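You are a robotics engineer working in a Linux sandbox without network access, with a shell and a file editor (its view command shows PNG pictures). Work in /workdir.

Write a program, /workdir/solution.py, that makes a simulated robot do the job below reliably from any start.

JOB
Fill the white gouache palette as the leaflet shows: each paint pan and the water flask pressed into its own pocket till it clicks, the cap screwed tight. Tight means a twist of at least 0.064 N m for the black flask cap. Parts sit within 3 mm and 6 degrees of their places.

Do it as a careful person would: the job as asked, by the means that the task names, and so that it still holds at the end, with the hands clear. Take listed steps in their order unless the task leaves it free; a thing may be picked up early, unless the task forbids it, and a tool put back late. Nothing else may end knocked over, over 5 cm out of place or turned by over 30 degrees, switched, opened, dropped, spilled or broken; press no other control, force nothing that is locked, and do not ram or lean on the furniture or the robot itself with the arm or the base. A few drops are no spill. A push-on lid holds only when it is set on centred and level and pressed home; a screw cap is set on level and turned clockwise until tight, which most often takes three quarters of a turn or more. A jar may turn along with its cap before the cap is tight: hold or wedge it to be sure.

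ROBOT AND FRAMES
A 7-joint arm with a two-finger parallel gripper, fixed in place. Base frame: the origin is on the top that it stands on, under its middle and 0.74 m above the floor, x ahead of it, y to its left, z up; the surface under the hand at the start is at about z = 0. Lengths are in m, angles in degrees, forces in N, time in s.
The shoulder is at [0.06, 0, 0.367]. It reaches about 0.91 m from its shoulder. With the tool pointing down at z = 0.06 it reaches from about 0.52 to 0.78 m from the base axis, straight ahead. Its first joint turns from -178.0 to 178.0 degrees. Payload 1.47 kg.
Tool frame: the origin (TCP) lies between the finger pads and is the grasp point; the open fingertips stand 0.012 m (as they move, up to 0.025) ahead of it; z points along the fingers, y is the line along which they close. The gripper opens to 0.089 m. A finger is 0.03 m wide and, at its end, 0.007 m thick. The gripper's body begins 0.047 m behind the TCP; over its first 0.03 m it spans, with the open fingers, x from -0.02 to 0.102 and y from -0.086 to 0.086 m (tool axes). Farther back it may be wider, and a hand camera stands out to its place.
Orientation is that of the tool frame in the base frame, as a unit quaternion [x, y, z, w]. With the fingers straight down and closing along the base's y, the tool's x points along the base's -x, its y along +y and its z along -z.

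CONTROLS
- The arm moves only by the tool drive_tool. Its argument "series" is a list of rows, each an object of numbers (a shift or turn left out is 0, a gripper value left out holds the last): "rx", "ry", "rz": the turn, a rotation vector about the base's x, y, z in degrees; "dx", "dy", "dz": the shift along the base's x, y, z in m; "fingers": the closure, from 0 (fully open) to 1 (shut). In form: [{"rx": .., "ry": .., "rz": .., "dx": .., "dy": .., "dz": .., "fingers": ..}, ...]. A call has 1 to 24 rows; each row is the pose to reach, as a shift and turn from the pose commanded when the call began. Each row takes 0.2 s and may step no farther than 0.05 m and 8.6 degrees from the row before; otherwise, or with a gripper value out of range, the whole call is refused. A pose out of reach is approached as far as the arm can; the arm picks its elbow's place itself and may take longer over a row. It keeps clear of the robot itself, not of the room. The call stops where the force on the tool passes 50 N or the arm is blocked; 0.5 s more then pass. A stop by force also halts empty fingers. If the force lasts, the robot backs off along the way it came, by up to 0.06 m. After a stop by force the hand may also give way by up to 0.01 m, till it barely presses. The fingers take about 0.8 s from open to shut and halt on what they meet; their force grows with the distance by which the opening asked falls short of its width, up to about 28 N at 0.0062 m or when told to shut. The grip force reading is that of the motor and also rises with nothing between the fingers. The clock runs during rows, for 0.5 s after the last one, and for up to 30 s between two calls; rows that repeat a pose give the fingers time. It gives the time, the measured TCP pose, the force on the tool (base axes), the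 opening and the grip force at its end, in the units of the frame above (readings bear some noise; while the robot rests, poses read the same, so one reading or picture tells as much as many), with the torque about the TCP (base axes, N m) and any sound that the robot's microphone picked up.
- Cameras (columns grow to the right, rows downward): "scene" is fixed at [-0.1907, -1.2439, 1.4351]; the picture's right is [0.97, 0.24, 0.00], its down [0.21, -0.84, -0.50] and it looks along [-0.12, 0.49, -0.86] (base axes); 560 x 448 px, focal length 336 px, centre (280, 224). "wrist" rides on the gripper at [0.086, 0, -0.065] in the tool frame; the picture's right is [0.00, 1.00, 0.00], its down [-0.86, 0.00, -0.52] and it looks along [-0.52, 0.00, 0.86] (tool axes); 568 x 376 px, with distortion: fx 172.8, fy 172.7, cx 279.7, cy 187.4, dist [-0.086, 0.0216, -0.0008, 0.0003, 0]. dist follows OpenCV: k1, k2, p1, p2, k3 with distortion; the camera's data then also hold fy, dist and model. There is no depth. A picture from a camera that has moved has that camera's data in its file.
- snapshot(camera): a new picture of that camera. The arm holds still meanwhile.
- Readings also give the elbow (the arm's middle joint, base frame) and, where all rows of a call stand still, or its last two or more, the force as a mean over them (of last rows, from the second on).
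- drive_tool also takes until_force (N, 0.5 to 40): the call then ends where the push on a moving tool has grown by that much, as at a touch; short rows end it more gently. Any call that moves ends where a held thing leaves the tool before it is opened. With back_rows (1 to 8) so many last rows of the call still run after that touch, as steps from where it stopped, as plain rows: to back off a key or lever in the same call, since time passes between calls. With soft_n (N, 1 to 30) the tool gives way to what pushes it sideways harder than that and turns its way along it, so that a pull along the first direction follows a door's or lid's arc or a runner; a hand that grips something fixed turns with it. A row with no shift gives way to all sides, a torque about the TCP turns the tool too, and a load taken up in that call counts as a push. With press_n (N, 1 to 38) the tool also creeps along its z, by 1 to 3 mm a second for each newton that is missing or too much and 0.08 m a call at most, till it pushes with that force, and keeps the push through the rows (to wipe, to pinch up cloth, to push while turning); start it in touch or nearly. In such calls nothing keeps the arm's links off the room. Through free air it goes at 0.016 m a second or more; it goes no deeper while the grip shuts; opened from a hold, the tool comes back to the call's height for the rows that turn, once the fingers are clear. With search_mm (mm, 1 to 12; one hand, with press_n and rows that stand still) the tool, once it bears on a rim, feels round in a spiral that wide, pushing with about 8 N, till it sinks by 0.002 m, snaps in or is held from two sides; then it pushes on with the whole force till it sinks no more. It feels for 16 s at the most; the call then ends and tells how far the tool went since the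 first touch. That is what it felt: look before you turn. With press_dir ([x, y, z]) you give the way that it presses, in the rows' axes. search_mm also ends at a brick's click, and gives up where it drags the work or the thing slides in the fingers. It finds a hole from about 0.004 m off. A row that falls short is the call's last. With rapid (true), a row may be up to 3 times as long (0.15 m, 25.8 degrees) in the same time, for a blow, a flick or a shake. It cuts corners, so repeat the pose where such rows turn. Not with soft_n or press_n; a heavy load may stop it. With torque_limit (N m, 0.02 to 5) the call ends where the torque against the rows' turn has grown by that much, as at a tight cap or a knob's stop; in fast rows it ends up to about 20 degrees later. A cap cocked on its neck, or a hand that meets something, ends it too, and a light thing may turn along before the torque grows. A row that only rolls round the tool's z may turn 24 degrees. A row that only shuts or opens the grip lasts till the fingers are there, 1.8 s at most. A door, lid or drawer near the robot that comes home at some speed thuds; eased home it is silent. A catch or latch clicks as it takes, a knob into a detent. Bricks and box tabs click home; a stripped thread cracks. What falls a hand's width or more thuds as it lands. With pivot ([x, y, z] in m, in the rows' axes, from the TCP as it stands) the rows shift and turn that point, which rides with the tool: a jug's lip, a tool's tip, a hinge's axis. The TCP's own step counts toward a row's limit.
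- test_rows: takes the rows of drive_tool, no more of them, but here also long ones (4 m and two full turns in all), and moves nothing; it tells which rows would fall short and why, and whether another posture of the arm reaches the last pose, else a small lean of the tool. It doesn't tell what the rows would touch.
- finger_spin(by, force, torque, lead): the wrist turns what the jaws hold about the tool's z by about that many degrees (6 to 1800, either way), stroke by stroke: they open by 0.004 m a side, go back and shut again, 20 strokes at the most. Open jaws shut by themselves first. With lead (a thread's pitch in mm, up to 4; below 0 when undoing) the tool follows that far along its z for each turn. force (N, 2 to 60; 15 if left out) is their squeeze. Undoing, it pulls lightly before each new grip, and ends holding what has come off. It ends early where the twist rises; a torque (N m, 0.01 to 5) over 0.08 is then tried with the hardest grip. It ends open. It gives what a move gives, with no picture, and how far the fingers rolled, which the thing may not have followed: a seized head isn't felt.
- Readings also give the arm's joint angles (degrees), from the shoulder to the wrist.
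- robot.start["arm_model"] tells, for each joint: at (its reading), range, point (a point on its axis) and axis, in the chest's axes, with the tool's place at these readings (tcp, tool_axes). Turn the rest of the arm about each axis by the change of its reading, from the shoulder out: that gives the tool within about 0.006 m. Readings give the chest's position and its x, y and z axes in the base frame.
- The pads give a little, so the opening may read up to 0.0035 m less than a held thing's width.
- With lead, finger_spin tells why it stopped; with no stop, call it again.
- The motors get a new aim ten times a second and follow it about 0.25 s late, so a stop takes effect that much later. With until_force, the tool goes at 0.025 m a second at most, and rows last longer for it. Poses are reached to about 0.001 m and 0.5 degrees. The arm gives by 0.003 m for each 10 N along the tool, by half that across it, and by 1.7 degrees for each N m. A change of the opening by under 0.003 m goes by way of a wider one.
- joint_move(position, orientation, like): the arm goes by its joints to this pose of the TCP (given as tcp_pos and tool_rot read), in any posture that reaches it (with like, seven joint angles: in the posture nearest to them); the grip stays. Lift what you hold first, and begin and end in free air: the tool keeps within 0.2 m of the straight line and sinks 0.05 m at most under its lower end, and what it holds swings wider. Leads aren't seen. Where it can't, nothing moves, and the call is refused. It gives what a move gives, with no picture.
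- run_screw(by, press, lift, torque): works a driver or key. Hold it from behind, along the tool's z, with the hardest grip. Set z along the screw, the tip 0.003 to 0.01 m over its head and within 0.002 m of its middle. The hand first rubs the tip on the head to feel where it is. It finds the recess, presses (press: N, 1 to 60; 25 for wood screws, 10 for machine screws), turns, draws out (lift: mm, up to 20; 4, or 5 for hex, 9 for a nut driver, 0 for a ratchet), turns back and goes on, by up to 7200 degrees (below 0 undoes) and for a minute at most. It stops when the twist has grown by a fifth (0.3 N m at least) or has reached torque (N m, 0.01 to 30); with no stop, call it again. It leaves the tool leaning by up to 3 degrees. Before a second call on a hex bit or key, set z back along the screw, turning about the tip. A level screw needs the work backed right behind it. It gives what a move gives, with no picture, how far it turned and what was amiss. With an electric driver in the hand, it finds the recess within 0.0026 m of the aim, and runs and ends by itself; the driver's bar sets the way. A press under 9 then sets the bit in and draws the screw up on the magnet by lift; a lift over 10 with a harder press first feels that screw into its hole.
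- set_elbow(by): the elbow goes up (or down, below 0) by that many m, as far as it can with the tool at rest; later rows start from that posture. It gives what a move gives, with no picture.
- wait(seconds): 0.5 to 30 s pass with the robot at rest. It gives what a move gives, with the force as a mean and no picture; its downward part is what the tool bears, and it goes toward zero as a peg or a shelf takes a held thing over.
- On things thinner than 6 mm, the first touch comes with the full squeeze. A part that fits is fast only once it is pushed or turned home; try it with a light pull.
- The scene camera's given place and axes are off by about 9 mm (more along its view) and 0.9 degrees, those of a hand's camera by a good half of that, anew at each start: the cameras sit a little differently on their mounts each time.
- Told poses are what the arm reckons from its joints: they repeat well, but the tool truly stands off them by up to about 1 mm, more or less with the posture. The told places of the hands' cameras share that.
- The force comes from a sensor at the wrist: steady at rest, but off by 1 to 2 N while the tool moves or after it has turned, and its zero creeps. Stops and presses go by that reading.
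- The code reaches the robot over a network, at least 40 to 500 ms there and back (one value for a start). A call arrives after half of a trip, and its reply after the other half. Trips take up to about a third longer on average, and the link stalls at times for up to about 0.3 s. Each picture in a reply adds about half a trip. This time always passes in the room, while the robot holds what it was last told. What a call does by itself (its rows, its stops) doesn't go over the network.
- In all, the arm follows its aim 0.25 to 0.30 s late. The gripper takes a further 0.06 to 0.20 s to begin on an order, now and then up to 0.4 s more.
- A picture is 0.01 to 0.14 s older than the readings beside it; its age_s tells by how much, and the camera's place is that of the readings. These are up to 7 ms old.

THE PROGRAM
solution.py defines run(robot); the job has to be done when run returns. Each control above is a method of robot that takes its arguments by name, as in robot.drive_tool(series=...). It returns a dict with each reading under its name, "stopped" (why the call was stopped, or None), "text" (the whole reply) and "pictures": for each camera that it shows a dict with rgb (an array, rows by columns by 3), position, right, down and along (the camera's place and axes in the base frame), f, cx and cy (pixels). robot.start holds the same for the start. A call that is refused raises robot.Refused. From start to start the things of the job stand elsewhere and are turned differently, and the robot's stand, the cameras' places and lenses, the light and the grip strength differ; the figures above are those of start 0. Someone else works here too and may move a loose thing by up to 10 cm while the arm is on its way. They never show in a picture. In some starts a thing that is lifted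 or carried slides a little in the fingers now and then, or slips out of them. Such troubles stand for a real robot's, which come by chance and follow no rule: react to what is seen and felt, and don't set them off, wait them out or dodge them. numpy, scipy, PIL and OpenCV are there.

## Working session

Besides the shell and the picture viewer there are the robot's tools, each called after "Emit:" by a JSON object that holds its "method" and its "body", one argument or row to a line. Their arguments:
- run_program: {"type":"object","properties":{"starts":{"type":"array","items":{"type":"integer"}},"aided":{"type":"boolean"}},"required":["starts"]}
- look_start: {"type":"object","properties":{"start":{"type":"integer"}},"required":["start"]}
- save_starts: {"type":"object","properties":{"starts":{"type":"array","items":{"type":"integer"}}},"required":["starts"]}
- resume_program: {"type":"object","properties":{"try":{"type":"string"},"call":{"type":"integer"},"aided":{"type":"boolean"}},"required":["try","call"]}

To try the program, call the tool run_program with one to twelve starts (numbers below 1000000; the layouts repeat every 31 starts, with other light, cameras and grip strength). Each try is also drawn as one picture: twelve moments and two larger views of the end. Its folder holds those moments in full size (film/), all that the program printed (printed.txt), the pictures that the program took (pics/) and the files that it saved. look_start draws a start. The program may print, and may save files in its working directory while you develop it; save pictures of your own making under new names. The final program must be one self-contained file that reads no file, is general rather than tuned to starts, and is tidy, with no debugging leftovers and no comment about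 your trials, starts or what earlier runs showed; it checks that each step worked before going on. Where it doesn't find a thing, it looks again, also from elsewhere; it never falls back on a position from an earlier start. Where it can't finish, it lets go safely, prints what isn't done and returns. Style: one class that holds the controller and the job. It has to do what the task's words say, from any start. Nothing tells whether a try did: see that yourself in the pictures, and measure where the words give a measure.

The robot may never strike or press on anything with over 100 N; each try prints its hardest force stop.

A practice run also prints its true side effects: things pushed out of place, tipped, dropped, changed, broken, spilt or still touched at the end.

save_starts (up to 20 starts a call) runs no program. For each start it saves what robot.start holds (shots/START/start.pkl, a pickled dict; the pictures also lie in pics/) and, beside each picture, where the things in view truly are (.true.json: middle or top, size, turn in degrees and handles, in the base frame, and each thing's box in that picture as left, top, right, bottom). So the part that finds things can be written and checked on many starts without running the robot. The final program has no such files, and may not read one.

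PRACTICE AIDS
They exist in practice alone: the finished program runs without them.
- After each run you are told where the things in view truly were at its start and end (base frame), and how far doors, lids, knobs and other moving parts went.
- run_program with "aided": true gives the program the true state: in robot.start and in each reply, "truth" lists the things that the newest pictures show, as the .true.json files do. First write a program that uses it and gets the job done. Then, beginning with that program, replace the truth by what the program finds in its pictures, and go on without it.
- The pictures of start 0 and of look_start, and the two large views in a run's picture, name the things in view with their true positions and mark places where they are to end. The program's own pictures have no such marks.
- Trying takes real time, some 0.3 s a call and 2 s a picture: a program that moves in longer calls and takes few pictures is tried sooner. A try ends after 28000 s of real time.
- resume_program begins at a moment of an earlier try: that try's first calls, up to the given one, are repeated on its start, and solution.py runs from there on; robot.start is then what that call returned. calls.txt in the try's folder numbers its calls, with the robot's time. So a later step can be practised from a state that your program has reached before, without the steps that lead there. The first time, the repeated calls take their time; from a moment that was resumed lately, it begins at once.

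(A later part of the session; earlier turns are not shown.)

Emit:
{"method": "run_program", "body": {
  "starts": [63,78,94,109,75,80,82,83,84,85,86,62],
  "aided": true
}}

```text
start 63: the program ran to its end; ended at 512 s after 337 calls; force stops 0; side effects: none; picture: runs/038_start63/film.png
truly, at the start (base frame, m): orange paint pan middle [0.625, 0.256, 0.007], turned -53.0 degrees; red paint pan middle [0.264, 0.469, 0.007], turned 76.0 degrees; green paint pan middle [0.619, 0.394, 0.007], turned 115.0 degrees; water flask middle [0.534, 0.279, 0.035], turned 151.0 degrees; black flask cap middle [0.33, 0.465, 0.013], turned -87.0 degrees; white gouache palette middle [0.26, 0.33, 0.02], turned 0.0 degrees; gouache work board middle [0.26, 0.33, 0.008], turned 0.0 degrees; gouache set leaflet middle [0.26, 0.592, 0.133], turned 0.0 degrees
truly, at the end (base frame, m): yellow paint pan middle [0.159, 0.308, 0.026], turned 180.0 degrees; orange paint pan middle [0.186, 0.308, 0.026], turned 0.0 degrees; red paint pan middle [0.213, 0.308, 0.026], turned 179.0 degrees; blue paint pan middle [0.24, 0.307, 0.026], turned 0.0 degrees; green paint pan middle [0.267, 0.307, 0.026], turned 180.0 degrees; brown paint pan middle [0.294, 0.307, 0.026], turned 180.0 degrees; water flask middle [0.352, 0.329, 0.045], turned -180.0 degrees; black flask cap middle [0.352, 0.329, 0.067], turned -83.0 degrees; white gouache palette middle [0.26, 0.329, 0.02], turned 0.0 degrees; gouache work board middle [0.26, 0.33, 0.008], turned 0.0 degrees; gouache set leaflet middle [0.26, 0.592, 0.133], turned 0.0 degrees
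[115] orange SETBACK the grip missed it
[490] cap   spin [-0.7  0.4  0.9] 710.0 the twist at the wrist rose to the torque asked for
The palette is filled and the cap is tight.
catches 7 {'snap', 'pop'} cpu 34 shots 69

start 78: the program ran to its end; ended at 421 s after 303 calls; force stops 0; side effects: none; picture: runs/038_start78/film.png
truly, at the start (base frame, m): yellow paint pan middle [0.566, 0.384, 0.016], turned -21.0 degrees; orange paint pan middle [0.456, 0.058, 0.007], turned -51.0 degrees; green paint pan middle [0.762, 0.151, 0.007], turned -176.0 degrees; water flask middle [0.375, 0.156, 0.035], turned 43.0 degrees; black flask cap middle [0.726, 0.232, 0.014], turned 60.0 degrees; white gouache palette middle [0.41, 0.28, 0.02], turned 0.0 degrees; gouache work board middle [0.41, 0.28, 0.008], turned 0.0 degrees; gouache set leaflet middle [0.499, 0.543, 0.133], turned -2.0 degrees
truly, at the end (base frame, m): yellow paint pan middle [0.31, 0.258, 0.026], turned 0.0 degrees; orange paint pan middle [0.337, 0.258, 0.026], turned 0.0 degrees; red paint pan middle [0.364, 0.258, 0.026], turned 0.0 degrees; blue paint pan middle [0.391, 0.258, 0.026], turned 180.0 degrees; green paint pan middle [0.418, 0.258, 0.026], turned 180.0 degrees; brown paint pan middle [0.445, 0.258, 0.026], turned -1.0 degrees; water flask middle [0.502, 0.28, 0.045], turned -1.0 degrees; black flask cap middle [0.502, 0.28, 0.067], turned 110.0 degrees; white gouache palette middle [0.41, 0.28, 0.02], turned 0.0 degrees; gouache work board middle [0.41, 0.28, 0.008], turned 0.0 degrees; gouache set leaflet middle [0.499, 0.543, 0.133], turned -2.0 degrees
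[400] cap   spin [-0.5 -0.2  2.1] 722.0 the twist at the wrist rose to the torque asked for
The palette is filled and the cap is tight.
catches 7 {'snap', 'pop'} cpu 31 shots 62

start 94: the program ran to its end; ended at 510 s after 319 calls; force stops 0; side effects: none; picture: runs/038_start94/film.png
truly, at the start (base frame, m): yellow paint pan middle [0.086, 0.314, 0.016], turned -109.0 degrees; orange paint pan middle [0.625, 0.256, 0.007], turned -53.0 degrees; red paint pan middle [0.264, 0.469, 0.007], turned 76.0 degrees; blue paint pan middle [0.16, 0.201, 0.015], turned -33.0 degrees; green paint pan middle [0.619, 0.394, 0.007], turned 115.0 degrees; brown paint pan middle [0.102, 0.407, 0.016], turned -114.0 degrees; water flask middle [0.534, 0.279, 0.035], turned 151.0 degrees; black flask cap middle [0.33, 0.465, 0.013], turned -87.0 degrees; gouache set leaflet middle [0.26, 0.592, 0.133], turned 0.0 degrees; white gouache palette middle [0.26, 0.33, 0.02], turned 0.0 degrees; gouache work board middle [0.26, 0.33, 0.008], turned 0.0 degrees
truly, at the end (base frame, m): yellow paint pan middle [0.161, 0.307, 0.026], turned 179.0 degrees; orange paint pan middle [0.188, 0.307, 0.026], turned 0.0 degrees; red paint pan middle [0.215, 0.307, 0.026], turned 180.0 degrees; blue paint pan middle [0.242, 0.307, 0.026], turned 0.0 degrees; green paint pan middle [0.269, 0.307, 0.026], turned -180.0 degrees; brown paint pan middle [0.296, 0.307, 0.026], turned 180.0 degrees; water flask middle [0.353, 0.329, 0.045], turned 180.0 degrees; black flask cap middle [0.353, 0.329, 0.067], turned -99.0 degrees; white gouache palette middle [0.261, 0.329, 0.02], turned 0.0 degrees; gouache work board middle [0.26, 0.329, 0.008], turned 0.0 degrees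; gouache set leaflet middle [0.26, 0.592, 0.133], turned 0.0 degrees
[484] cap   spin [-0.8  0.5  1. ] 708.0 the twist at the wrist rose to the torque asked for
The palette is filled and the cap is tight.
catches 7 {'pop', 'snap'} cpu 35 shots 66

start 109: the program ran to its end; ended at 440 s after 310 calls; force stops 0; side effects: none; picture: runs/038_start109/film.png
truly, at the start (base frame, m): yellow paint pan middle [0.566, 0.384, 0.016], turned -21.0 degrees; orange paint pan middle [0.456, 0.058, 0.007], turned -51.0 degrees; green paint pan middle [0.762, 0.151, 0.007], turned -176.0 degrees; water flask middle [0.375, 0.156, 0.035], turned 43.0 degrees; black flask cap middle [0.726, 0.232, 0.014], turned 60.0 degrees; white gouache palette middle [0.41, 0.28, 0.02], turned 0.0 degrees; gouache work board middle [0.41, 0.28, 0.008], turned 0.0 degrees
truly, at the end (base frame, m): yellow paint pan middle [0.31, 0.258, 0.026], turned 0.0 degrees; orange paint pan middle [0.337, 0.258, 0.026], turned -1.0 degrees; red paint pan middle [0.364, 0.258, 0.026], turned 0.0 degrees; blue paint pan middle [0.391, 0.258, 0.026], turned 180.0 degrees; green paint pan middle [0.418, 0.258, 0.026], turned -180.0 degrees; brown paint pan middle [0.445, 0.257, 0.026], turned 0.0 degrees; water flask middle [0.502, 0.279, 0.045], turned 0.0 degrees; black flask cap middle [0.502, 0.279, 0.067], turned -18.0 degrees; white gouache palette middle [0.41, 0.28, 0.02], turned 0.0 degrees; gouache work board middle [0.41, 0.28, 0.008], turned 0.0 degrees; gouache set leaflet middle [0.499, 0.543, 0.133], turned -2.0 degrees
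[421] cap   spin [-1.1 -0.5  0.5] 710.0 the twist at the wrist rose to the torque asked for
The palette is filled and the cap is tight.
catches 7 {'snap', 'pop'} cpu 30 shots 64

start 75: the program ran to its end; ended at 657 s after 391 calls; force stops 0; side effects: none; picture: runs/038_start75/film.png
truly, at the start (base frame, m): yellow paint pan middle [0.341, 0.304, 0.007], turned 65.0 degrees; orange paint pan middle [0.785, -0.169, 0.015], turned 17.0 degrees; red paint pan middle [0.511, 0.125, 0.016], turned -104.0 degrees; green paint pan middle [0.42, -0.088, 0.016], turned -172.0 degrees; brown paint pan middle [0.315, 0.17, 0.016], turned 115.0 degrees; water flask middle [0.639, -0.155, 0.035], turned -129.0 degrees; black flask cap middle [0.708, -0.253, 0.013], turned 164.0 degrees; white gouache palette middle [0.488, -0.021, 0.02], turned -45.0 degrees; gouache work board middle [0.488, -0.021, 0.008], turned -45.0 degrees; gouache set leaflet middle [0.693, 0.148, 0.133], turned -45.0 degrees
truly, at the end (base frame, m): yellow paint pan middle [0.401, 0.034, 0.026], turned -45.0 degrees; orange paint pan middle [0.42, 0.015, 0.026], turned 135.0 degrees; red paint pan middle [0.439, -0.004, 0.026], turned -45.0 degrees; blue paint pan middle [0.458, -0.023, 0.026], turned -45.0 degrees; green paint pan middle [0.477, -0.042, 0.026], turned 135.0 degrees; brown paint pan middle [0.496, -0.061, 0.026], turned 135.0 degrees; water flask middle [0.552, -0.086, 0.045], turned -45.0 degrees; black flask cap middle [0.552, -0.086, 0.067], turned 179.0 degrees; white gouache palette middle [0.487, -0.021, 0.02], turned -45.0 degrees; gouache work board middle [0.488, -0.021, 0.008], turned -45.0 degrees; gouache set leaflet middle [0.693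, 0.148, 0.133], turned -45.0 degrees
[470] cap SETBACK it swung round in the fingers
[504] cap SETBACK it swung round in the fingers
[539] cap SETBACK it swung round in the fingers
[629] cap   spin [-0.5 -0.   3.1] 714.0 the twist at the wrist rose to the torque asked for
The palette is filled and the cap is tight.
catches 7 {'snap', 'pop'} cpu 39 shots 77

start 80: the program ran to its end; ended at 481 s after 267 calls; force stops 0; side effects: none; picture: runs/038_start80/film.png
truly, at the start (base frame, m): yellow paint pan middle [0.576, -0.309, 0.016], turned -94.0 degrees; orange paint pan middle [0.378, -0.239, 0.016], turned 115.0 degrees; red paint pan middle [0.596, -0.197, 0.013], turned -165.0 degrees; blue paint pan middle [0.624, -0.444, 0.016], turned 8.0 degrees; green paint pan middle [0.111, -0.433, 0.016], turned 35.0 degrees; brown paint pan middle [0.589, -0.372, 0.016], turned 5.0 degrees; water flask middle [0.434, -0.432, 0.035], turned -131.0 degrees; black flask cap middle [0.085, -0.225, 0.017], turned -87.0 degrees; white gouache palette middle [0.34, -0.33, 0.02], turned 180.0 degrees; gouache work board middle [0.34, -0.33, 0.008], turned 180.0 degrees; gouache set leaflet middle [0.37, -0.583, 0.133], turned 177.0 degrees; checked neckerchief middle [-0.169, -0.492, 0.021], its own corners [[-0.206, -0.464, 0.001], [-0.12, -0.391, 0.004], [-0.106, -0.465, 0.025], [-0.257, -0.62, 0.001]], 26% lying open
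truly, at the end (base frame, m): yellow paint pan middle [0.44, -0.308, 0.026], turned 180.0 degrees; orange paint pan middle [0.413, -0.308, 0.026], turned 0.0 degrees; red paint pan middle [0.386, -0.308, 0.026], turned 180.0 degrees; blue paint pan middle [0.359, -0.308, 0.026], turned 180.0 degrees; green paint pan middle [0.332, -0.308, 0.026], turned 0.0 degrees; brown paint pan middle [0.305, -0.308, 0.026], turned -1.0 degrees; water flask middle [0.248, -0.33, 0.045], turned 180.0 degrees; black flask cap middle [0.248, -0.33, 0.067], turned -60.0 degrees; white gouache palette middle [0.34, -0.33, 0.02], turned 180.0 degrees; gouache work board middle [0.34, -0.33, 0.008], turned 180.0 degrees; gouache set leaflet middle [0.37, -0.583, 0.133], turned 177.0 degrees
[451] cap   spin [-0.6  0.4  1.4] 720.0 the twist at the wrist rose to the torque asked for
The palette is filled and the cap is tight.
catches 7 {'snap', 'pop'} cpu 27 shots 57

start 82: the program ran to its end; ended at 367 s after 269 calls; force stops 0; side effects: none; picture: runs/038_start82/film.png
truly, at the start (base frame, m): yellow paint pan middle [0.445, 0.279, 0.016], turned -142.0 degrees; red paint pan middle [0.37, 0.573, 0.016], turned -38.0 degrees; blue paint pan middle [0.45, 0.337, 0.016], turned -117.0 degrees; green paint pan middle [0.442, 0.076, 0.016], turned -166.0 degrees; brown paint pan middle [0.241, 0.342, 0.016], turned -97.0 degrees; water flask middle [0.356, 0.137, 0.035], turned -112.0 degrees; white gouache palette middle [0.33, 0.34, 0.02], turned -90.0 degrees; gouache set leaflet middle [0.6, 0.325, 0.133], turned -90.0 degrees; gouache work board middle [0.33, 0.34, 0.008], turned -90.0 degrees
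truly, at the end (base frame, m): yellow paint pan middle [0.308, 0.439, 0.026], turned -90.0 degrees; orange paint pan middle [0.308, 0.412, 0.026], turned -91.0 degrees; red paint pan middle [0.308, 0.385, 0.026], turned -90.0 degrees; blue paint pan middle [0.308, 0.358, 0.026], turned -90.0 degrees; green paint pan middle [0.308, 0.331, 0.026], turned -90.0 degrees; brown paint pan middle [0.308, 0.304, 0.026], turned -90.0 degrees; water flask middle [0.329, 0.247, 0.045], turned -90.0 degrees; black flask cap middle [0.329, 0.247, 0.067], turned -6.0 degrees; white gouache palette middle [0.33, 0.339, 0.02], turned -90.0 degrees; gouache work board middle [0.33, 0.34, 0.008], turned -90.0 degrees; gouache set leaflet middle [0.6, 0.325, 0.133], turned -90.0 degrees
[347] cap   spin [-0.2  0.2  0.4] 715.0 the twist at the wrist rose to the torque asked for
The palette is filled and the cap is tight.
catches 7 {'pop', 'snap'} cpu 24 shots 58

start 83: the program ran to its end; ended at 487 s after 262 calls; force stops 0; side effects: none; picture: runs/038_start83/film.png
truly, at the start (base frame, m): yellow paint pan middle [0.4, -0.057, 0.016], turned -147.0 degrees; red paint pan middle [0.622, 0.019, 0.016], turned 83.0 degrees; blue paint pan middle [0.422, 0.161, 0.016], turned -47.0 degrees; green paint pan middle [0.678, -0.224, 0.016], turned -60.0 degrees; brown paint pan middle [0.52, 0.116, 0.016], turned -128.0 degrees; water flask middle [0.804, -0.248, 0.035], turned 75.0 degrees; black flask cap middle [0.642, -0.419, 0.008], turned 29.0 degrees; white gouache palette middle [0.559, -0.092, 0.02], turned -45.0 degrees; gouache work board middle [0.559, -0.092, 0.008], turned -45.0 degrees
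truly, at the end (base frame, m): yellow paint pan middle [0.472, -0.037, 0.026], turned 135.0 degrees; orange paint pan middle [0.491, -0.056, 0.026], turned -45.0 degrees; red paint pan middle [0.51, -0.075, 0.026], turned 135.0 degrees; blue paint pan middle [0.529, -0.094, 0.026], turned -45.0 degrees; green paint pan middle [0.548, -0.113, 0.026], turned -45.0 degrees; brown paint pan middle [0.567, -0.132, 0.026], turned -45.0 degrees; water flask middle [0.623, -0.157, 0.045], turned 135.0 degrees; black flask cap middle [0.623, -0.157, 0.067], turned 68.0 degrees; white gouache palette middle [0.558, -0.092, 0.02], turned -45.0 degrees; gouache work board middle [0.559, -0.092, 0.008], turned -45.0 degrees; gouache set leaflet middle [0.792, 0.048, 0.133], turned -44.0 degrees
[457] cap   spin [-0.3 -0.1  2.1] 715.0 the twist at the wrist rose to the torque asked for
The palette is filled and the cap is tight.
catches 7 {'snap', 'pop'} cpu 25 shots 58

start 84: the program ran to its end; ended at 489 s after 343 calls; force stops 0; side effects: none; picture: runs/038_start84/film.png
truly, at the start (base frame, m): yellow paint pan middle [0.253, 0.257, 0.014], turned 148.0 degrees; red paint pan middle [0.416, 0.261, 0.012], turned -120.0 degrees; blue paint pan middle [0.442, -0.018, 0.016], turned -132.0 degrees; green paint pan middle [0.224, -0.408, 0.007], turned -10.0 degrees; brown paint pan middle [0.354, 0.248, 0.016], turned 125.0 degrees; water flask middle [0.469, -0.343, 0.032], turned 18.0 degrees; black flask cap middle [0.176, -0.377, 0.008], turned 149.0 degrees; gouache set leaflet middle [0.582, -0.056, 0.133], turned -92.0 degrees; white gouache palette middle [0.33, -0.06, 0.02], turned -90.0 degrees; gouache work board middle [0.33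, -0.06, 0.008], turned -90.0 degrees
truly, at the end (base frame, m): yellow paint pan middle [0.308, 0.039, 0.026], turned 91.0 degrees; orange paint pan middle [0.308, 0.012, 0.026], turned -90.0 degrees; red paint pan middle [0.308, -0.015, 0.026], turned -90.0 degrees; blue paint pan middle [0.308, -0.042, 0.026], turned -90.0 degrees; green paint pan middle [0.308, -0.069, 0.026], turned 90.0 degrees; brown paint pan middle [0.308, -0.096, 0.026], turned 90.0 degrees; water flask middle [0.33, -0.153, 0.045], turned 90.0 degrees; black flask cap middle [0.33, -0.153, 0.067], turned -180.0 degrees; white gouache palette middle [0.33, -0.061, 0.02], turned -90.0 degrees; gouache work board middle [0.33, -0.06, 0.008], turned -90.0 degrees; gouache set leaflet middle [0.582, -0.056, 0.133], turned -92.0 degrees
[192] red SETBACK the arm was stopped (stopped in row 13: the held thing left the tool; the commanded pose i
[466] cap   spin [-0.1  0.4 -0.1] 704.0 the twist at the wrist rose to the torque asked for
The palette is filled and the cap is tight.
catches 7 {'pop', 'snap'} cpu 37 shots 64

start 85: the program ran to its end; ended at 310 s after 210 calls; force stops 0; side effects: none; picture: runs/038_start85/film.png
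truly, at the start (base frame, m): yellow paint pan middle [0.775, 0.185, 0.011], turned 119.0 degrees; red paint pan middle [0.588, 0.274, 0.016], turned 144.0 degrees; blue paint pan middle [0.57, 0.346, 0.016], turned 117.0 degrees; green paint pan middle [0.39, -0.19, 0.014], turned 77.0 degrees; brown paint pan middle [0.624, 0.307, 0.016], turned 150.0 degrees; water flask middle [0.326, 0.156, 0.015], turned -98.0 degrees; black flask cap middle [0.317, 0.064, 0.017], turned 170.0 degrees; gouache set leaflet middle [0.659, -0.107, 0.133], turned -135.0 degrees; white gouache palette middle [0.474, 0.078, 0.02], turned -135.0 degrees; gouache work board middle [0.474, 0.078, 0.008], turned -135.0 degrees; checked neckerchief middle [0.228, -0.396, 0.021], its own corners [[0.182, -0.403, 0.001], [0.192, -0.29, 0.004], [0.253, -0.333, 0.025], [0.257, -0.55, 0.001]], 26% lying open
truly, at the end (base frame, m): yellow paint pan middle [0.529, 0.164, 0.026], turned 45.0 degrees; orange paint pan middle [0.2, 0.007, 0.007], turned 84.0 degrees; blue paint pan middle [0.57, 0.346, 0.016], turned 117.0 degrees; green paint pan middle [0.39, -0.19, 0.014], turned 77.0 degrees; brown paint pan middle [0.624, 0.307, 0.016], turned 150.0 degrees; water flask middle [0.326, 0.156, 0.015], turned -98.0 degrees; black flask cap middle [0.317, 0.064, 0.017], turned 170.0 degrees; white gouache palette middle [0.474, 0.078, 0.02], turned -135.0 degrees; gouache work board middle [0.474, 0.078, 0.008], turned -135.0 degrees; gouache set leaflet middle [0.659, -0.107, 0.133], turned -135.0 degrees; checked neckerchief middle [0.228, -0.396, 0.021], its own corners [[0.182, -0.403, 0.001], [0.192, -0.29, 0.004], [0.253, -0.333, 0.025], [0.257, -0.55, 0.001]], 26% lying open
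[148] orange SETBACK there is no clear way for the arm
[169] orange SETBACK there is no clear way for the arm
[193] orange SETBACK there is no clear way for the arm
[216] orange SETBACK there is no clear way for the arm
[240] orange SETBACK there is no clear way for the arm
[263] orange SETBACK there is no clear way for the arm
[285] orange SETBACK there is no clear way for the arm
[307] orange SETBACK there is no clear way for the arm
Stopped: orange: there is no clear way for the arm. Not done: orange, red, blue, green, brown, flask, cap.
catches 1 {'snap'} cpu 66 shots 38

start 86: the program ran to its end; ended at 589 s after 414 calls; force stops 0; side effects: none; picture: runs/038_start86/film.png
truly, at the start (base frame, m): yellow paint pan middle [0.458, 0.177, 0.016], turned -52.0 degrees; orange paint pan middle [0.83, -0.152, 0.007], turned 134.0 degrees; red paint pan middle [0.333, 0.141, 0.011], turned 110.0 degrees; blue paint pan middle [0.457, 0.121, 0.016], turned -30.0 degrees; green paint pan middle [0.613, -0.346, 0.007], turned -129.0 degrees; brown paint pan middle [0.451, -0.139, 0.016], turned 174.0 degrees; water flask middle [0.648, -0.032, 0.035], turned -9.0 degrees; black flask cap middle [0.687, -0.365, 0.017], turned 179.0 degrees; white gouache palette middle [0.559, -0.092, 0.02], turned -45.0 degrees; gouache work board middle [0.559, -0.092, 0.008], turned -45.0 degrees; gouache set leaflet middle [0.722, 0.111, 0.133], turned -48.0 degrees
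truly, at the end (base frame, m): yellow paint pan middle [0.471, -0.037, 0.026], turned -45.0 degrees; orange paint pan middle [0.49, -0.056, 0.026], turned 135.0 degrees; red paint pan middle [0.509, -0.075, 0.026], turned 135.0 degrees; blue paint pan middle [0.528, -0.094, 0.026], turned -45.0 degrees; green paint pan middle [0.547, -0.113, 0.026], turned -45.0 degrees; brown paint pan middle [0.567, -0.132, 0.026], turned 135.0 degrees; water flask middle [0.622, -0.157, 0.045], turned -46.0 degrees; black flask cap middle [0.622, -0.157, 0.067], turned 55.0 degrees; white gouache palette middle [0.557, -0.092, 0.02], turned -45.0 degrees; gouache work board middle [0.558, -0.092, 0.008], turned -45.0 degrees; gouache set leaflet middle [0.722, 0.111, 0.133], turned -48.0 degrees
[112] orange SETBACK? leaflet in doubt
[275] green SETBACK it swung round in the fingers
[312] brown SETBACK? leaflet in doubt
[360] cap searching for cap
[456] cap SETBACK? leaflet in doubt
[569] cap   spin [ 0.1  0.2 -0.2] 709.0 the twist at the wrist rose to the torque asked for
The palette is filled and the cap is tight.
catches 7 {'pop', 'snap'} cpu 55 shots 87

start 62: the program ran to its end; ended at 446 s after 309 calls; force stops 0; side effects: none; picture: runs/038_start62/film.png
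truly, at the start (base frame, m): yellow paint pan middle [0.321, -0.153, 0.016], turned 95.0 degrees; orange paint pan middle [0.332, -0.656, 0.016], turned 58.0 degrees; red paint pan middle [0.286, -0.303, 0.016], turned -20.0 degrees; green paint pan middle [0.239, -0.71, 0.016], turned 14.0 degrees; brown paint pan middle [0.279, -0.109, 0.007], turned 11.0 degrees; water flask middle [0.232, -0.565, 0.035], turned -4.0 degrees; black flask cap middle [0.238, -0.655, 0.017], turned 166.0 degrees
truly, at the end (base frame, m): yellow paint pan middle [0.308, -0.36, 0.026], turned 90.0 degrees; orange paint pan middle [0.308, -0.387, 0.026], turned 90.0 degrees; red paint pan middle [0.308, -0.414, 0.026], turned -90.0 degrees; blue paint pan middle [0.308, -0.441, 0.026], turned 90.0 degrees; green paint pan middle [0.308, -0.468, 0.026], turned 89.0 degrees; brown paint pan middle [0.308, -0.495, 0.026], turned 90.0 degrees; water flask middle [0.33, -0.552, 0.045], turned -91.0 degrees; black flask cap middle [0.33, -0.552, 0.067], turned -167.0 degrees; white gouache palette middle [0.33, -0.46, 0.02], turned -90.0 degrees; gouache work board middle [0.33, -0.46, 0.008], turned -90.0 degrees; gouache set leaflet middle [0.576, -0.419, 0.133], turned -89.0 degrees
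[421] cap   spin [ 1.  -0.2  0.6] 714.0 the twist at the wrist rose to the torque asked for
The palette is filled and the cap is tight.
catches 7 {'snap', 'pop'} cpu 29 shots 63
```

```bash
cd /workdir; awk -F'[][]' '$2>=120 && $2<=170' runs/038_start85/log.txt | cut -c1-150; grep -B3 "swung" runs/038_start75/log.txt runs/038_start86/log.txt runs/034_start48/log.txt runs/034_start38/log.txt -h| cut -c1-120;  awk -F'[][]' '$2>=350 && $2<=460' runs/038_start86/log.txt | cut -c1-120 | head -40; cat dev/mkresume.py; python dev/mkresume.py 038_start85 135
```

```text
[120]   to seat [-100.  -22.   26.] 0
[120]   TRUE in hand [ 0.7 -0.1  2.4] 0
[120] palette fit [ 0.53  0.1   0.03 -0.14] 8 9
[120]   in hand 2.5 -2.4 1.02 [0.63 0.97]
[122]   lined up [0.9 0.5 9. ] [ 0.  -0.1 -0.1]
[125]   heard snap
[125]   lowered [-0.2  0.3  0.3] [-0.5, 0.2, 0.4]
[127]    near yellow 0.69 0.94
[127]   at yellow [0.4 0.1 0. ] [ 0.   0.  -0.3]
[127] orange
[134]    fit orange 2 [0.68 0.99] [ 243. -144.    7.] 0
[134] centring the arm False [23.0, -1.1, 0.7, 170.3, -0.7, 11.0, -140.5]
[143] centring the arm False [15.3, 1.2, 7.7, 162.6, -0.5, 16.5, 0.1]
[145] centring the arm False [15.3, 1.1, 7.7, 162.6, -0.5, 16.5, 0.5]
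[148] SETBACK there is no clear way for the arm
[149] orange
[156]    fit orange 2 [0.68 0.98] [ 243. -144.    7.] 0
[156] centring the arm False [36.2, -1.0, -12.8, 170.6, -2.4, 10.3, -138.8]
[165] centring the arm False [26.6, 1.0, -3.2, 162.8, 0.0, 16.1, 0.3]
[167] centring the arm False [26.6, 1.0, -3.2, 162.9, 0.0, 16.1, 0.2]
[169] SETBACK there is no clear way for the arm
[170] orange
[470]   TRUE in hand [-0.6 -1.3  0.6] 0
[470] palette fit [-0.44 -0.06  0.01 -0.21] 68 69
[470]   in hand 1.7 -17.6 1.53 [0.4  0.97]
[470] SETBACK it swung round in the fingers
--
[504]   TRUE in hand [ 0.1 -0.6 -1.6] 0
[504] palette fit [ 0.25 -0.15 -0.01 -0.23] 68 68
[504]   in hand -0.0 -26.4 1.66 [0.47 1.  ]
[504] SETBACK it swung round in the fingers
--
[539]   TRUE in hand [-0.8 -0.7 -0.8] 0
[539] palette fit [ 0.13  0.04 -0.01 -0.24] 68 68
[539]   in hand 0.7 -21.8 1.32 [0.44 1.  ]
[539] SETBACK it swung round in the fingers
--
[275]   TRUE in hand [1.2 0.6 1.9] 10
[275] palette fit [ 0.59  0.05 -0.05 -0.47] 103 109
[275]   in hand 3.0 10.7 1.6 [0.6  0.64]
[275] SETBACK it swung round in the fingers
--
[392]   TRUE in hand [0.9 0.  0.2] 1
[392] palette fit [ 0.15  0.08 -0.14 -0.16] 63 65
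[392]   in hand 2.3 -29.5 1.39 [0.43 1.  ]
[392] SETBACK it swung round in the fingers
--
[336]   TRUE in hand [-0.3 -0.3  2.1] 10
[336] palette fit [-0.28  0.    0.04 -0.32] 60 65
[336]   in hand 2.7 10.7 1.49 [0.61 0.94]
[336] SETBACK it swung round in the fingers
[353]   to seat [92.  0. 45.] 0
[353]   TRUE in hand [ 0.9 -0.4  0.2] 0
[353] palette fit [ 0.04  0.56  0.06 -0.44] 41 46
[353]   in hand -0.1 0.3 1.01 [0.47 1.  ]
[354]   lined up [-0.   0.2 14.2] [ 0.  -0.   0.1]
[358]   heard snap
[358]   lowered [ 0.6 -0.5  0.3] [1.9, 0.5, -0.3]
[360]    near flask 0.42 1.0
[360]   at flask [ 0.6 -0.2  0. ] [ 0.   0.  -0.2]
[360] cap
[360] searching for cap
[410]    fit cap 3 [0.38 1.  ] [ 283. -100.   21.] 163
[410]    fit cap 2 [0.26 0.05] [518.  83.  16.] 103
[410]    fit cap 2 [0.32 0.08] [438.  98.  16.] 49
[418]    fit cap 2 [0.43 1.  ] [ 285. -102.   17.] 180
[418]    fit cap 1 [0.18 1.  ] [ 36. -77.  24.] 90
[418]    fit cap 1 [0.12 0.13] [ 295. -178.   15.] 90
[418]    fit cap 1 [0.45 0.26] [ 76. -63.  24.] 90
[435]   grip 19.68 spin 90 kind [0.03, -120.0, 0.0, 0.01, 0.0] square False
[436]    near cap 0.48 1.0
[436]   shift [-1.2  0.5  0. ]
[447]   to spot [  90. -180.   15.] 90
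[449]   set down [-0.0002  0.      0.0006] [-0.5, -0.2, 0.8]
[451] cap
[456] SETBACK? leaflet in doubt
"""usage: mkresume.py run time -> prints call number; writes dev/x_state.py with the state at the last shot before that time"""
import sys,pickle,base64,re,numpy as np
run,t=sys.argv[1],float(sys.argv[2])
d=pickle.load(open(f'/workdir/runs/{run}/shots.pkl','rb'))
x=[s for s in d['shots'] if s['t']<=t][-1]
calls=[l.split() for l in open(f'/workdir/runs/{run}/calls.txt')]
call=[c for c in calls if c[3]=='snapshot' and float(c[1])>=x['t']-0.05][0]
start=int(run.split('start')[1])%31
am=d.get('arm_model') or pickle.load(open(f'/workdir/shots/{start}/start.pkl','rb'))['arm_model']
sounds=[w for l in open(f'/workdir/runs/{run}/log.txt') if 'heard' in l and float(l[1:l.index(']')])<=x['t'] for w in l.split()[2:]]
st=dict(mount=d['mount'],mount_error=d['err'],white=d['white'],palette=x['palette'],leaflet=x['leaflet'],clutter=x['clutter'],parts=x['parts'],seated=x['seated'],sounds=sounds,arm_model={k:np.array(v) for k,v in am.items()})
def lit(v):
    if isinstance(v,np.ndarray): return f'np.array({v.tolist()})'
    if isinstance(v,dict): return '{'+','.join(f'{k!r}:{lit(w)}' for k,w in v.items())+'}'
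    if isinstance(v,(list,tuple)): return '['+','.join(map(lit,v))+']'
    return repr(v)
open('/workdir/dev/x_state.py','w').write(f'''
def resumed(robot):
    j=object.__new__(Dev); j.robot=robot; j.sounds=[]; j.take_readings(robot.start); j.shots=[]; j.log=open('log.txt','w')
    vars(j).update(random=np.random.default_rng(0),clutter_map=None,held=None,failed_grasps=[],last_view=None,cap_top=UP)
    vars(j).update({lit(st)})
    j.shoot()
    return j
''')
print('call',call[0],x['tag'],x['t'],x['seated'],'held',x['held'] and x['held']['name'])
call 99 look_closely 133.5 ['yellow'] held None
```

```bash
cd /workdir; ls; wc -l src/*.py; cat dev/build.sh; cat dev/tail.py; cat dev/x_state.py
```

```text
__pycache__
dev
m_scene0.png
m_scene1.png
m_wrist0.png
m_wrist1.png
pics
runs
shots
solution.py
src
start0
survey.py
v.png
v2.png
  171 src/00_head.py
   77 src/05_shapes.py
   29 src/10_class.py
  247 src/20_arm.py
   77 src/30_cam.py
  143 src/40_palette.py
  140 src/50_detect.py
  291 src/55_fit.py
  121 src/60_plan.py
  291 src/70_job.py
    4 src/90_run.py
 1591 total
cd /workdir; cat src/[0-8]*.py dev/tail.py $@ > solution.py; python -m py_compile solution.py

import pickle,time,traceback
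NAMES={n:n+' paint pan' for n in PANS}; NAMES.update(flask='water flask',cap='black flask cap')
class Dev(PaletteFiller):
    def shoot(self):
        import sys
        r=self.robot.snapshot(camera='wrist'); f=sys._getframe(1); tag=f.f_code.co_name
        while tag in('look_at','look_twice'): f=f.f_back; tag=f.f_code.co_name
        self.shots.append(dict(tag=tag,step=STEPS[min(len(self.seated),7)],t=self.reply['t'],pic=r['pictures']['wrist'],tool=self.tool,truth=r.get('truth'),w=self.reply['gripper_width'],j=self.reply['joint angles'],held=self.held and dict(name=self.held.name,in_hand=self.held.in_hand),palette=self.palette,parts=dict(self.parts),seated=list(self.seated),leaflet=self.leaflet,clutter=list(self.clutter)))
        if r.get('heard'): self.note('SETBACK? heard in snapshot',r['heard'])
        for t in r.get('truth') or []:
            if self.held and t['name']==NAMES[self.held.name]:
                self.note('  TRUE in hand',((apply(inverse(self.tool),t['centre'])-self.held.in_hand[:3,3])*1e3).round(1),t.get('tilt'))
        self.last_view=self.as_view(r['pictures']['wrist'])
        return self.last_view
    def note(self,*words):
        self.log.write(' '.join([f"[{self.reply['t']:.0f}]",*map(str,words)])+'\n'); self.log.flush()
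        if any(k in str(words[0]) for k in ('SETBACK','search','pressing again ','refused','spin','no look')): print(f"[{self.reply['t']:.0f}]",STEPS[min(len(self.seated),7)],*[str(w)[:90] for w in words])
    drives=[]
    def drive(self,path,**o):
        j0=self.reply['joint angles']; t0=self.tool; ok=PaletteFiller.drive(self,path,**o)
        if len(path)>4 and not o: self.drives.append((j0,t0,path,self.reply['joint angles'],ok))
        return ok
    def command(self,control,**a):
        r=PaletteFiller.command(self,control,**a)
        if r.get('heard'): self.note('  heard',r['heard'])
        if r['stopped'] and 'until_force' not in a: self.note('  stopped',control,r['stopped'])
        return r
def run(robot):
    j=Dev(robot); j.shots=[]; j.log=open('log.txt','w')
    try: j.run()
    finally:
        print('catches',j.sounds.count('snap')-j.sounds.count('pop'),set(j.sounds),'cpu',round(time.process_time()),'shots',len(j.shots))
        pickle.dump(dict(new=True,shots=j.shots,palette=j.palette,err=j.mount_error,mount=j.mount,white=j.white,arm_model=j.arm_model,drives=j.drives),open('shots.pkl','wb'))

def resumed(robot):
    j=object.__new__(Dev); j.robot=robot; j.sounds=[]; j.take_readings(robot.start); j.shots=[]; j.log=open('log.txt','w')
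    vars(j).update(random=np.random.default_rng(0),clutter_map=None,held=None,failed_grasps=[],last_view=None,cap_top=UP)
    vars(j).update({'mount':np.array([[0.0009216304892571692, -0.856591258822443, -0.5159947343783883, 0.08560000000000001], [0.9999995752684999, 0.0007854620548463365, 0.0004821951677342895, -0.0005000000000000004], [-7.74988137286492e-06, -0.5159949596249391, 0.8565916189069307, -0.06509999999999999], [0.0, 0.0, 0.0, 1.0]]),'mount_error':np.array([[0.999948906300875, 0.008435560503614789, -0.005570108317975879, 0.0059758089207199985], [-0.008449272211132989, 0.9999613206804424, -0.00244273251248773, 0.00620522691693061], [0.005549287052073059, 0.002489671065671727, 0.9999815033045354, 0.0006729438673802791], [0.0, 0.0, 0.0, 1.0]]),'white':np.array([241.15414428710938, 226.03256225585938, 189.53591918945312]),'palette':np.array([[-0.7076844966209602, 0.7065285933650092, 0.0, 0.4736344309045838], [-0.7065285933650092, -0.70768449662096, 0.0, 0.07684694095300004], [0.0, 0.0, 1.0, 0.0], [0.0, 0.0, 0.0, 1.0]]),'leaflet':np.array([[-0.708069071793015, 0.7061431792279653, 0.0, 0.5883277668124202], [-0.7061431792279653, -0.7080690717930149, 0.0, -0.04024492652351089], [0.0, 0.0, 1.0, 0.0], [0.0, 0.0, 0.0, 1.0]]),'clutter':[[np.array([[0.7061431792279653, 0.708069071793015, 0.0, 0.8596703668217838], [-0.7080690717930149, 0.7061431792279653, 0.0, 0.34193067895145723], [0.0, 0.0, 1.0, 0.03], [0.0, 0.0, 0.0, 1.0]]),np.array([0.07, 0.08, 0.03]),0.007],[np.array([[0.7061431792279653, 0.708069071793015, 0.0, 0.8596703668217838], [-0.7080690717930149, 0.7061431792279653, 0.0, 0.34193067895145723], [0.0, 0.0, 1.0, 0.055], [0.0, 0.0, 0.0, 1.0]]),np.array([0.045000000000000005, 0.055, 0.055]),0.005]],'parts':{'orange':np.array([[0.10528765373645012, -0.9944418082375022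, 1.0527759294923667e-15, 0.1996851740841867], [0.9944418082375024, 0.10528765373645015, 2.665021497495254e-16, 0.007001314765690972], [-3.948916363445752e-16, 1.022269876775881e-15, 0.9999999999999999, 0.00700000000000002], [0.0, 0.0, 0.0, 1.0]]),'red':np.array([[0.809329452212101, 0.5873549504193023, 1.652663196614554e-16, 0.5879037772541145], [-0.5873549504193019, 0.8093294522121002, 3.923867797480052e-17, 0.2729946416188417], [-2.1682103036633365e-16, -9.978199837297282e-17, 0.9999999999999996, 0.016], [0.0, 0.0, 0.0, 1.0]]),'blue':np.array([[-0.44577817304831974, -0.8951434636044117, -2.5279742719959585e-15, 0.5702755648627542], [0.8951434636044112, -0.4457781730483196, -3.26725618497199e-15, 0.3460530095109337], [1.7694071436562632e-15, -3.72769312997065e-15, 0.9999999999999997, 0.016000000000000073], [0.0, 0.0, 0.0, 1.0]]),'green':np.array([[-0.20487971673640384, 0.9286233561044821, 0.30932663022646395, 0.3903364952752779], [-0.9423317586901371, -0.10169227666409901, -0.31885660951409794, -0.1897238076659055], [-0.26464156558251506, -0.35681555930777553, 0.8959059651558945, 0.014626806360840822], [0.0, 0.0, 0.0, 1.0]]),'brown':np.array([[0.863505547381658, 0.5043393397714502, -1.6522572958396112e-16, 0.6238831752219473], [-0.50433933977145, 0.8635055473816584, -7.93261230650451e-16, 0.306368173958439], [-2.1277489445139e-16, 7.245665729115687e-16, 0.9999999999999997, 0.01600000000000001], [0.0, 0.0, 0.0, 1.0]]),'flask':np.array([[-0.14302464877567156, 5.873088279725974e-16, -0.9897191267438439, 0.3256890896427722], [-0.9897191267438438, -2.754564842456383e-16, 0.1430246487756716, 0.15624821310765596], [-2.072599194678334e-16, 1.0, 6.186817267773992e-16, 0.015000000000000019], [0.0, 0.0, 0.0, 1.0]]),'cap':np.array([[-0.7245578285213935, 0.6892140111230788, -3.832138211736622e-16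, 0.3167623548737312], [-0.6892140111230792, -0.7245578285213936, -7.746239953763276e-17, 0.06296414080443305], [-4.131655074173177e-16, 1.6313793231300082e-16, 1.0000000000000002, 0.016500000000000008], [0.0, 0.0, 0.0, 1.0]]),'yellow':np.array([[-0.7076844966209602, 0.7065285933650092, 0.0, 0.5288592515126496], [-0.7065285933650092, -0.70768449662096, 0.0, 0.16306885921516207], [0.0, 0.0, 1.0, 0.026], [0.0, 0.0, 0.0, 1.0]])},'seated':['yellow'],'sounds':['snap'],'arm_model':{'at':np.array([-47.6, -7.32, 22.68, 124.07, 3.16, 62.73, 153.48]),'range':np.array([[-175.0, 175.0], [-116.0, 118.0], [-175.0, 175.0], [-3.0, 181.0], [-175.0, 175.0], [-95.0, 178.0], [-175.0, 175.0]]),'point':np.array([[0.06, 0.0, 0.0], [0.06, 0.0, 0.0], [0.0348, 0.0276, 0.2906], [0.0822, 0.0057, 0.2968], [0.3882, -0.1423, 0.2086], [0.3882, -0.1423, 0.2086], [0.4561, -0.1762, 0.1116]]),'axis':np.array([[0.0, 0.0, 1.0], [0.7385, 0.6743, 0.0], [-0.0859, 0.0941, 0.9919], [0.4235, 0.9046, -0.0491], [0.7952, -0.3971, -0.4583], [0.4467, 0.8947, -0.0001], [-0.0002, -0.0001, -1.0]]),'slides':np.array([False, False, False, False, False, False, False]),'tcp':np.array([0.4561, -0.1763, -0.0382]),'tool_axes':np.array([[-1.0, 0.0003, 0.0002], [0.0003, 1.0, -0.0001], [-0.0002, -0.0001, -1.0]])}})
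    j.shoot()
    return j
```

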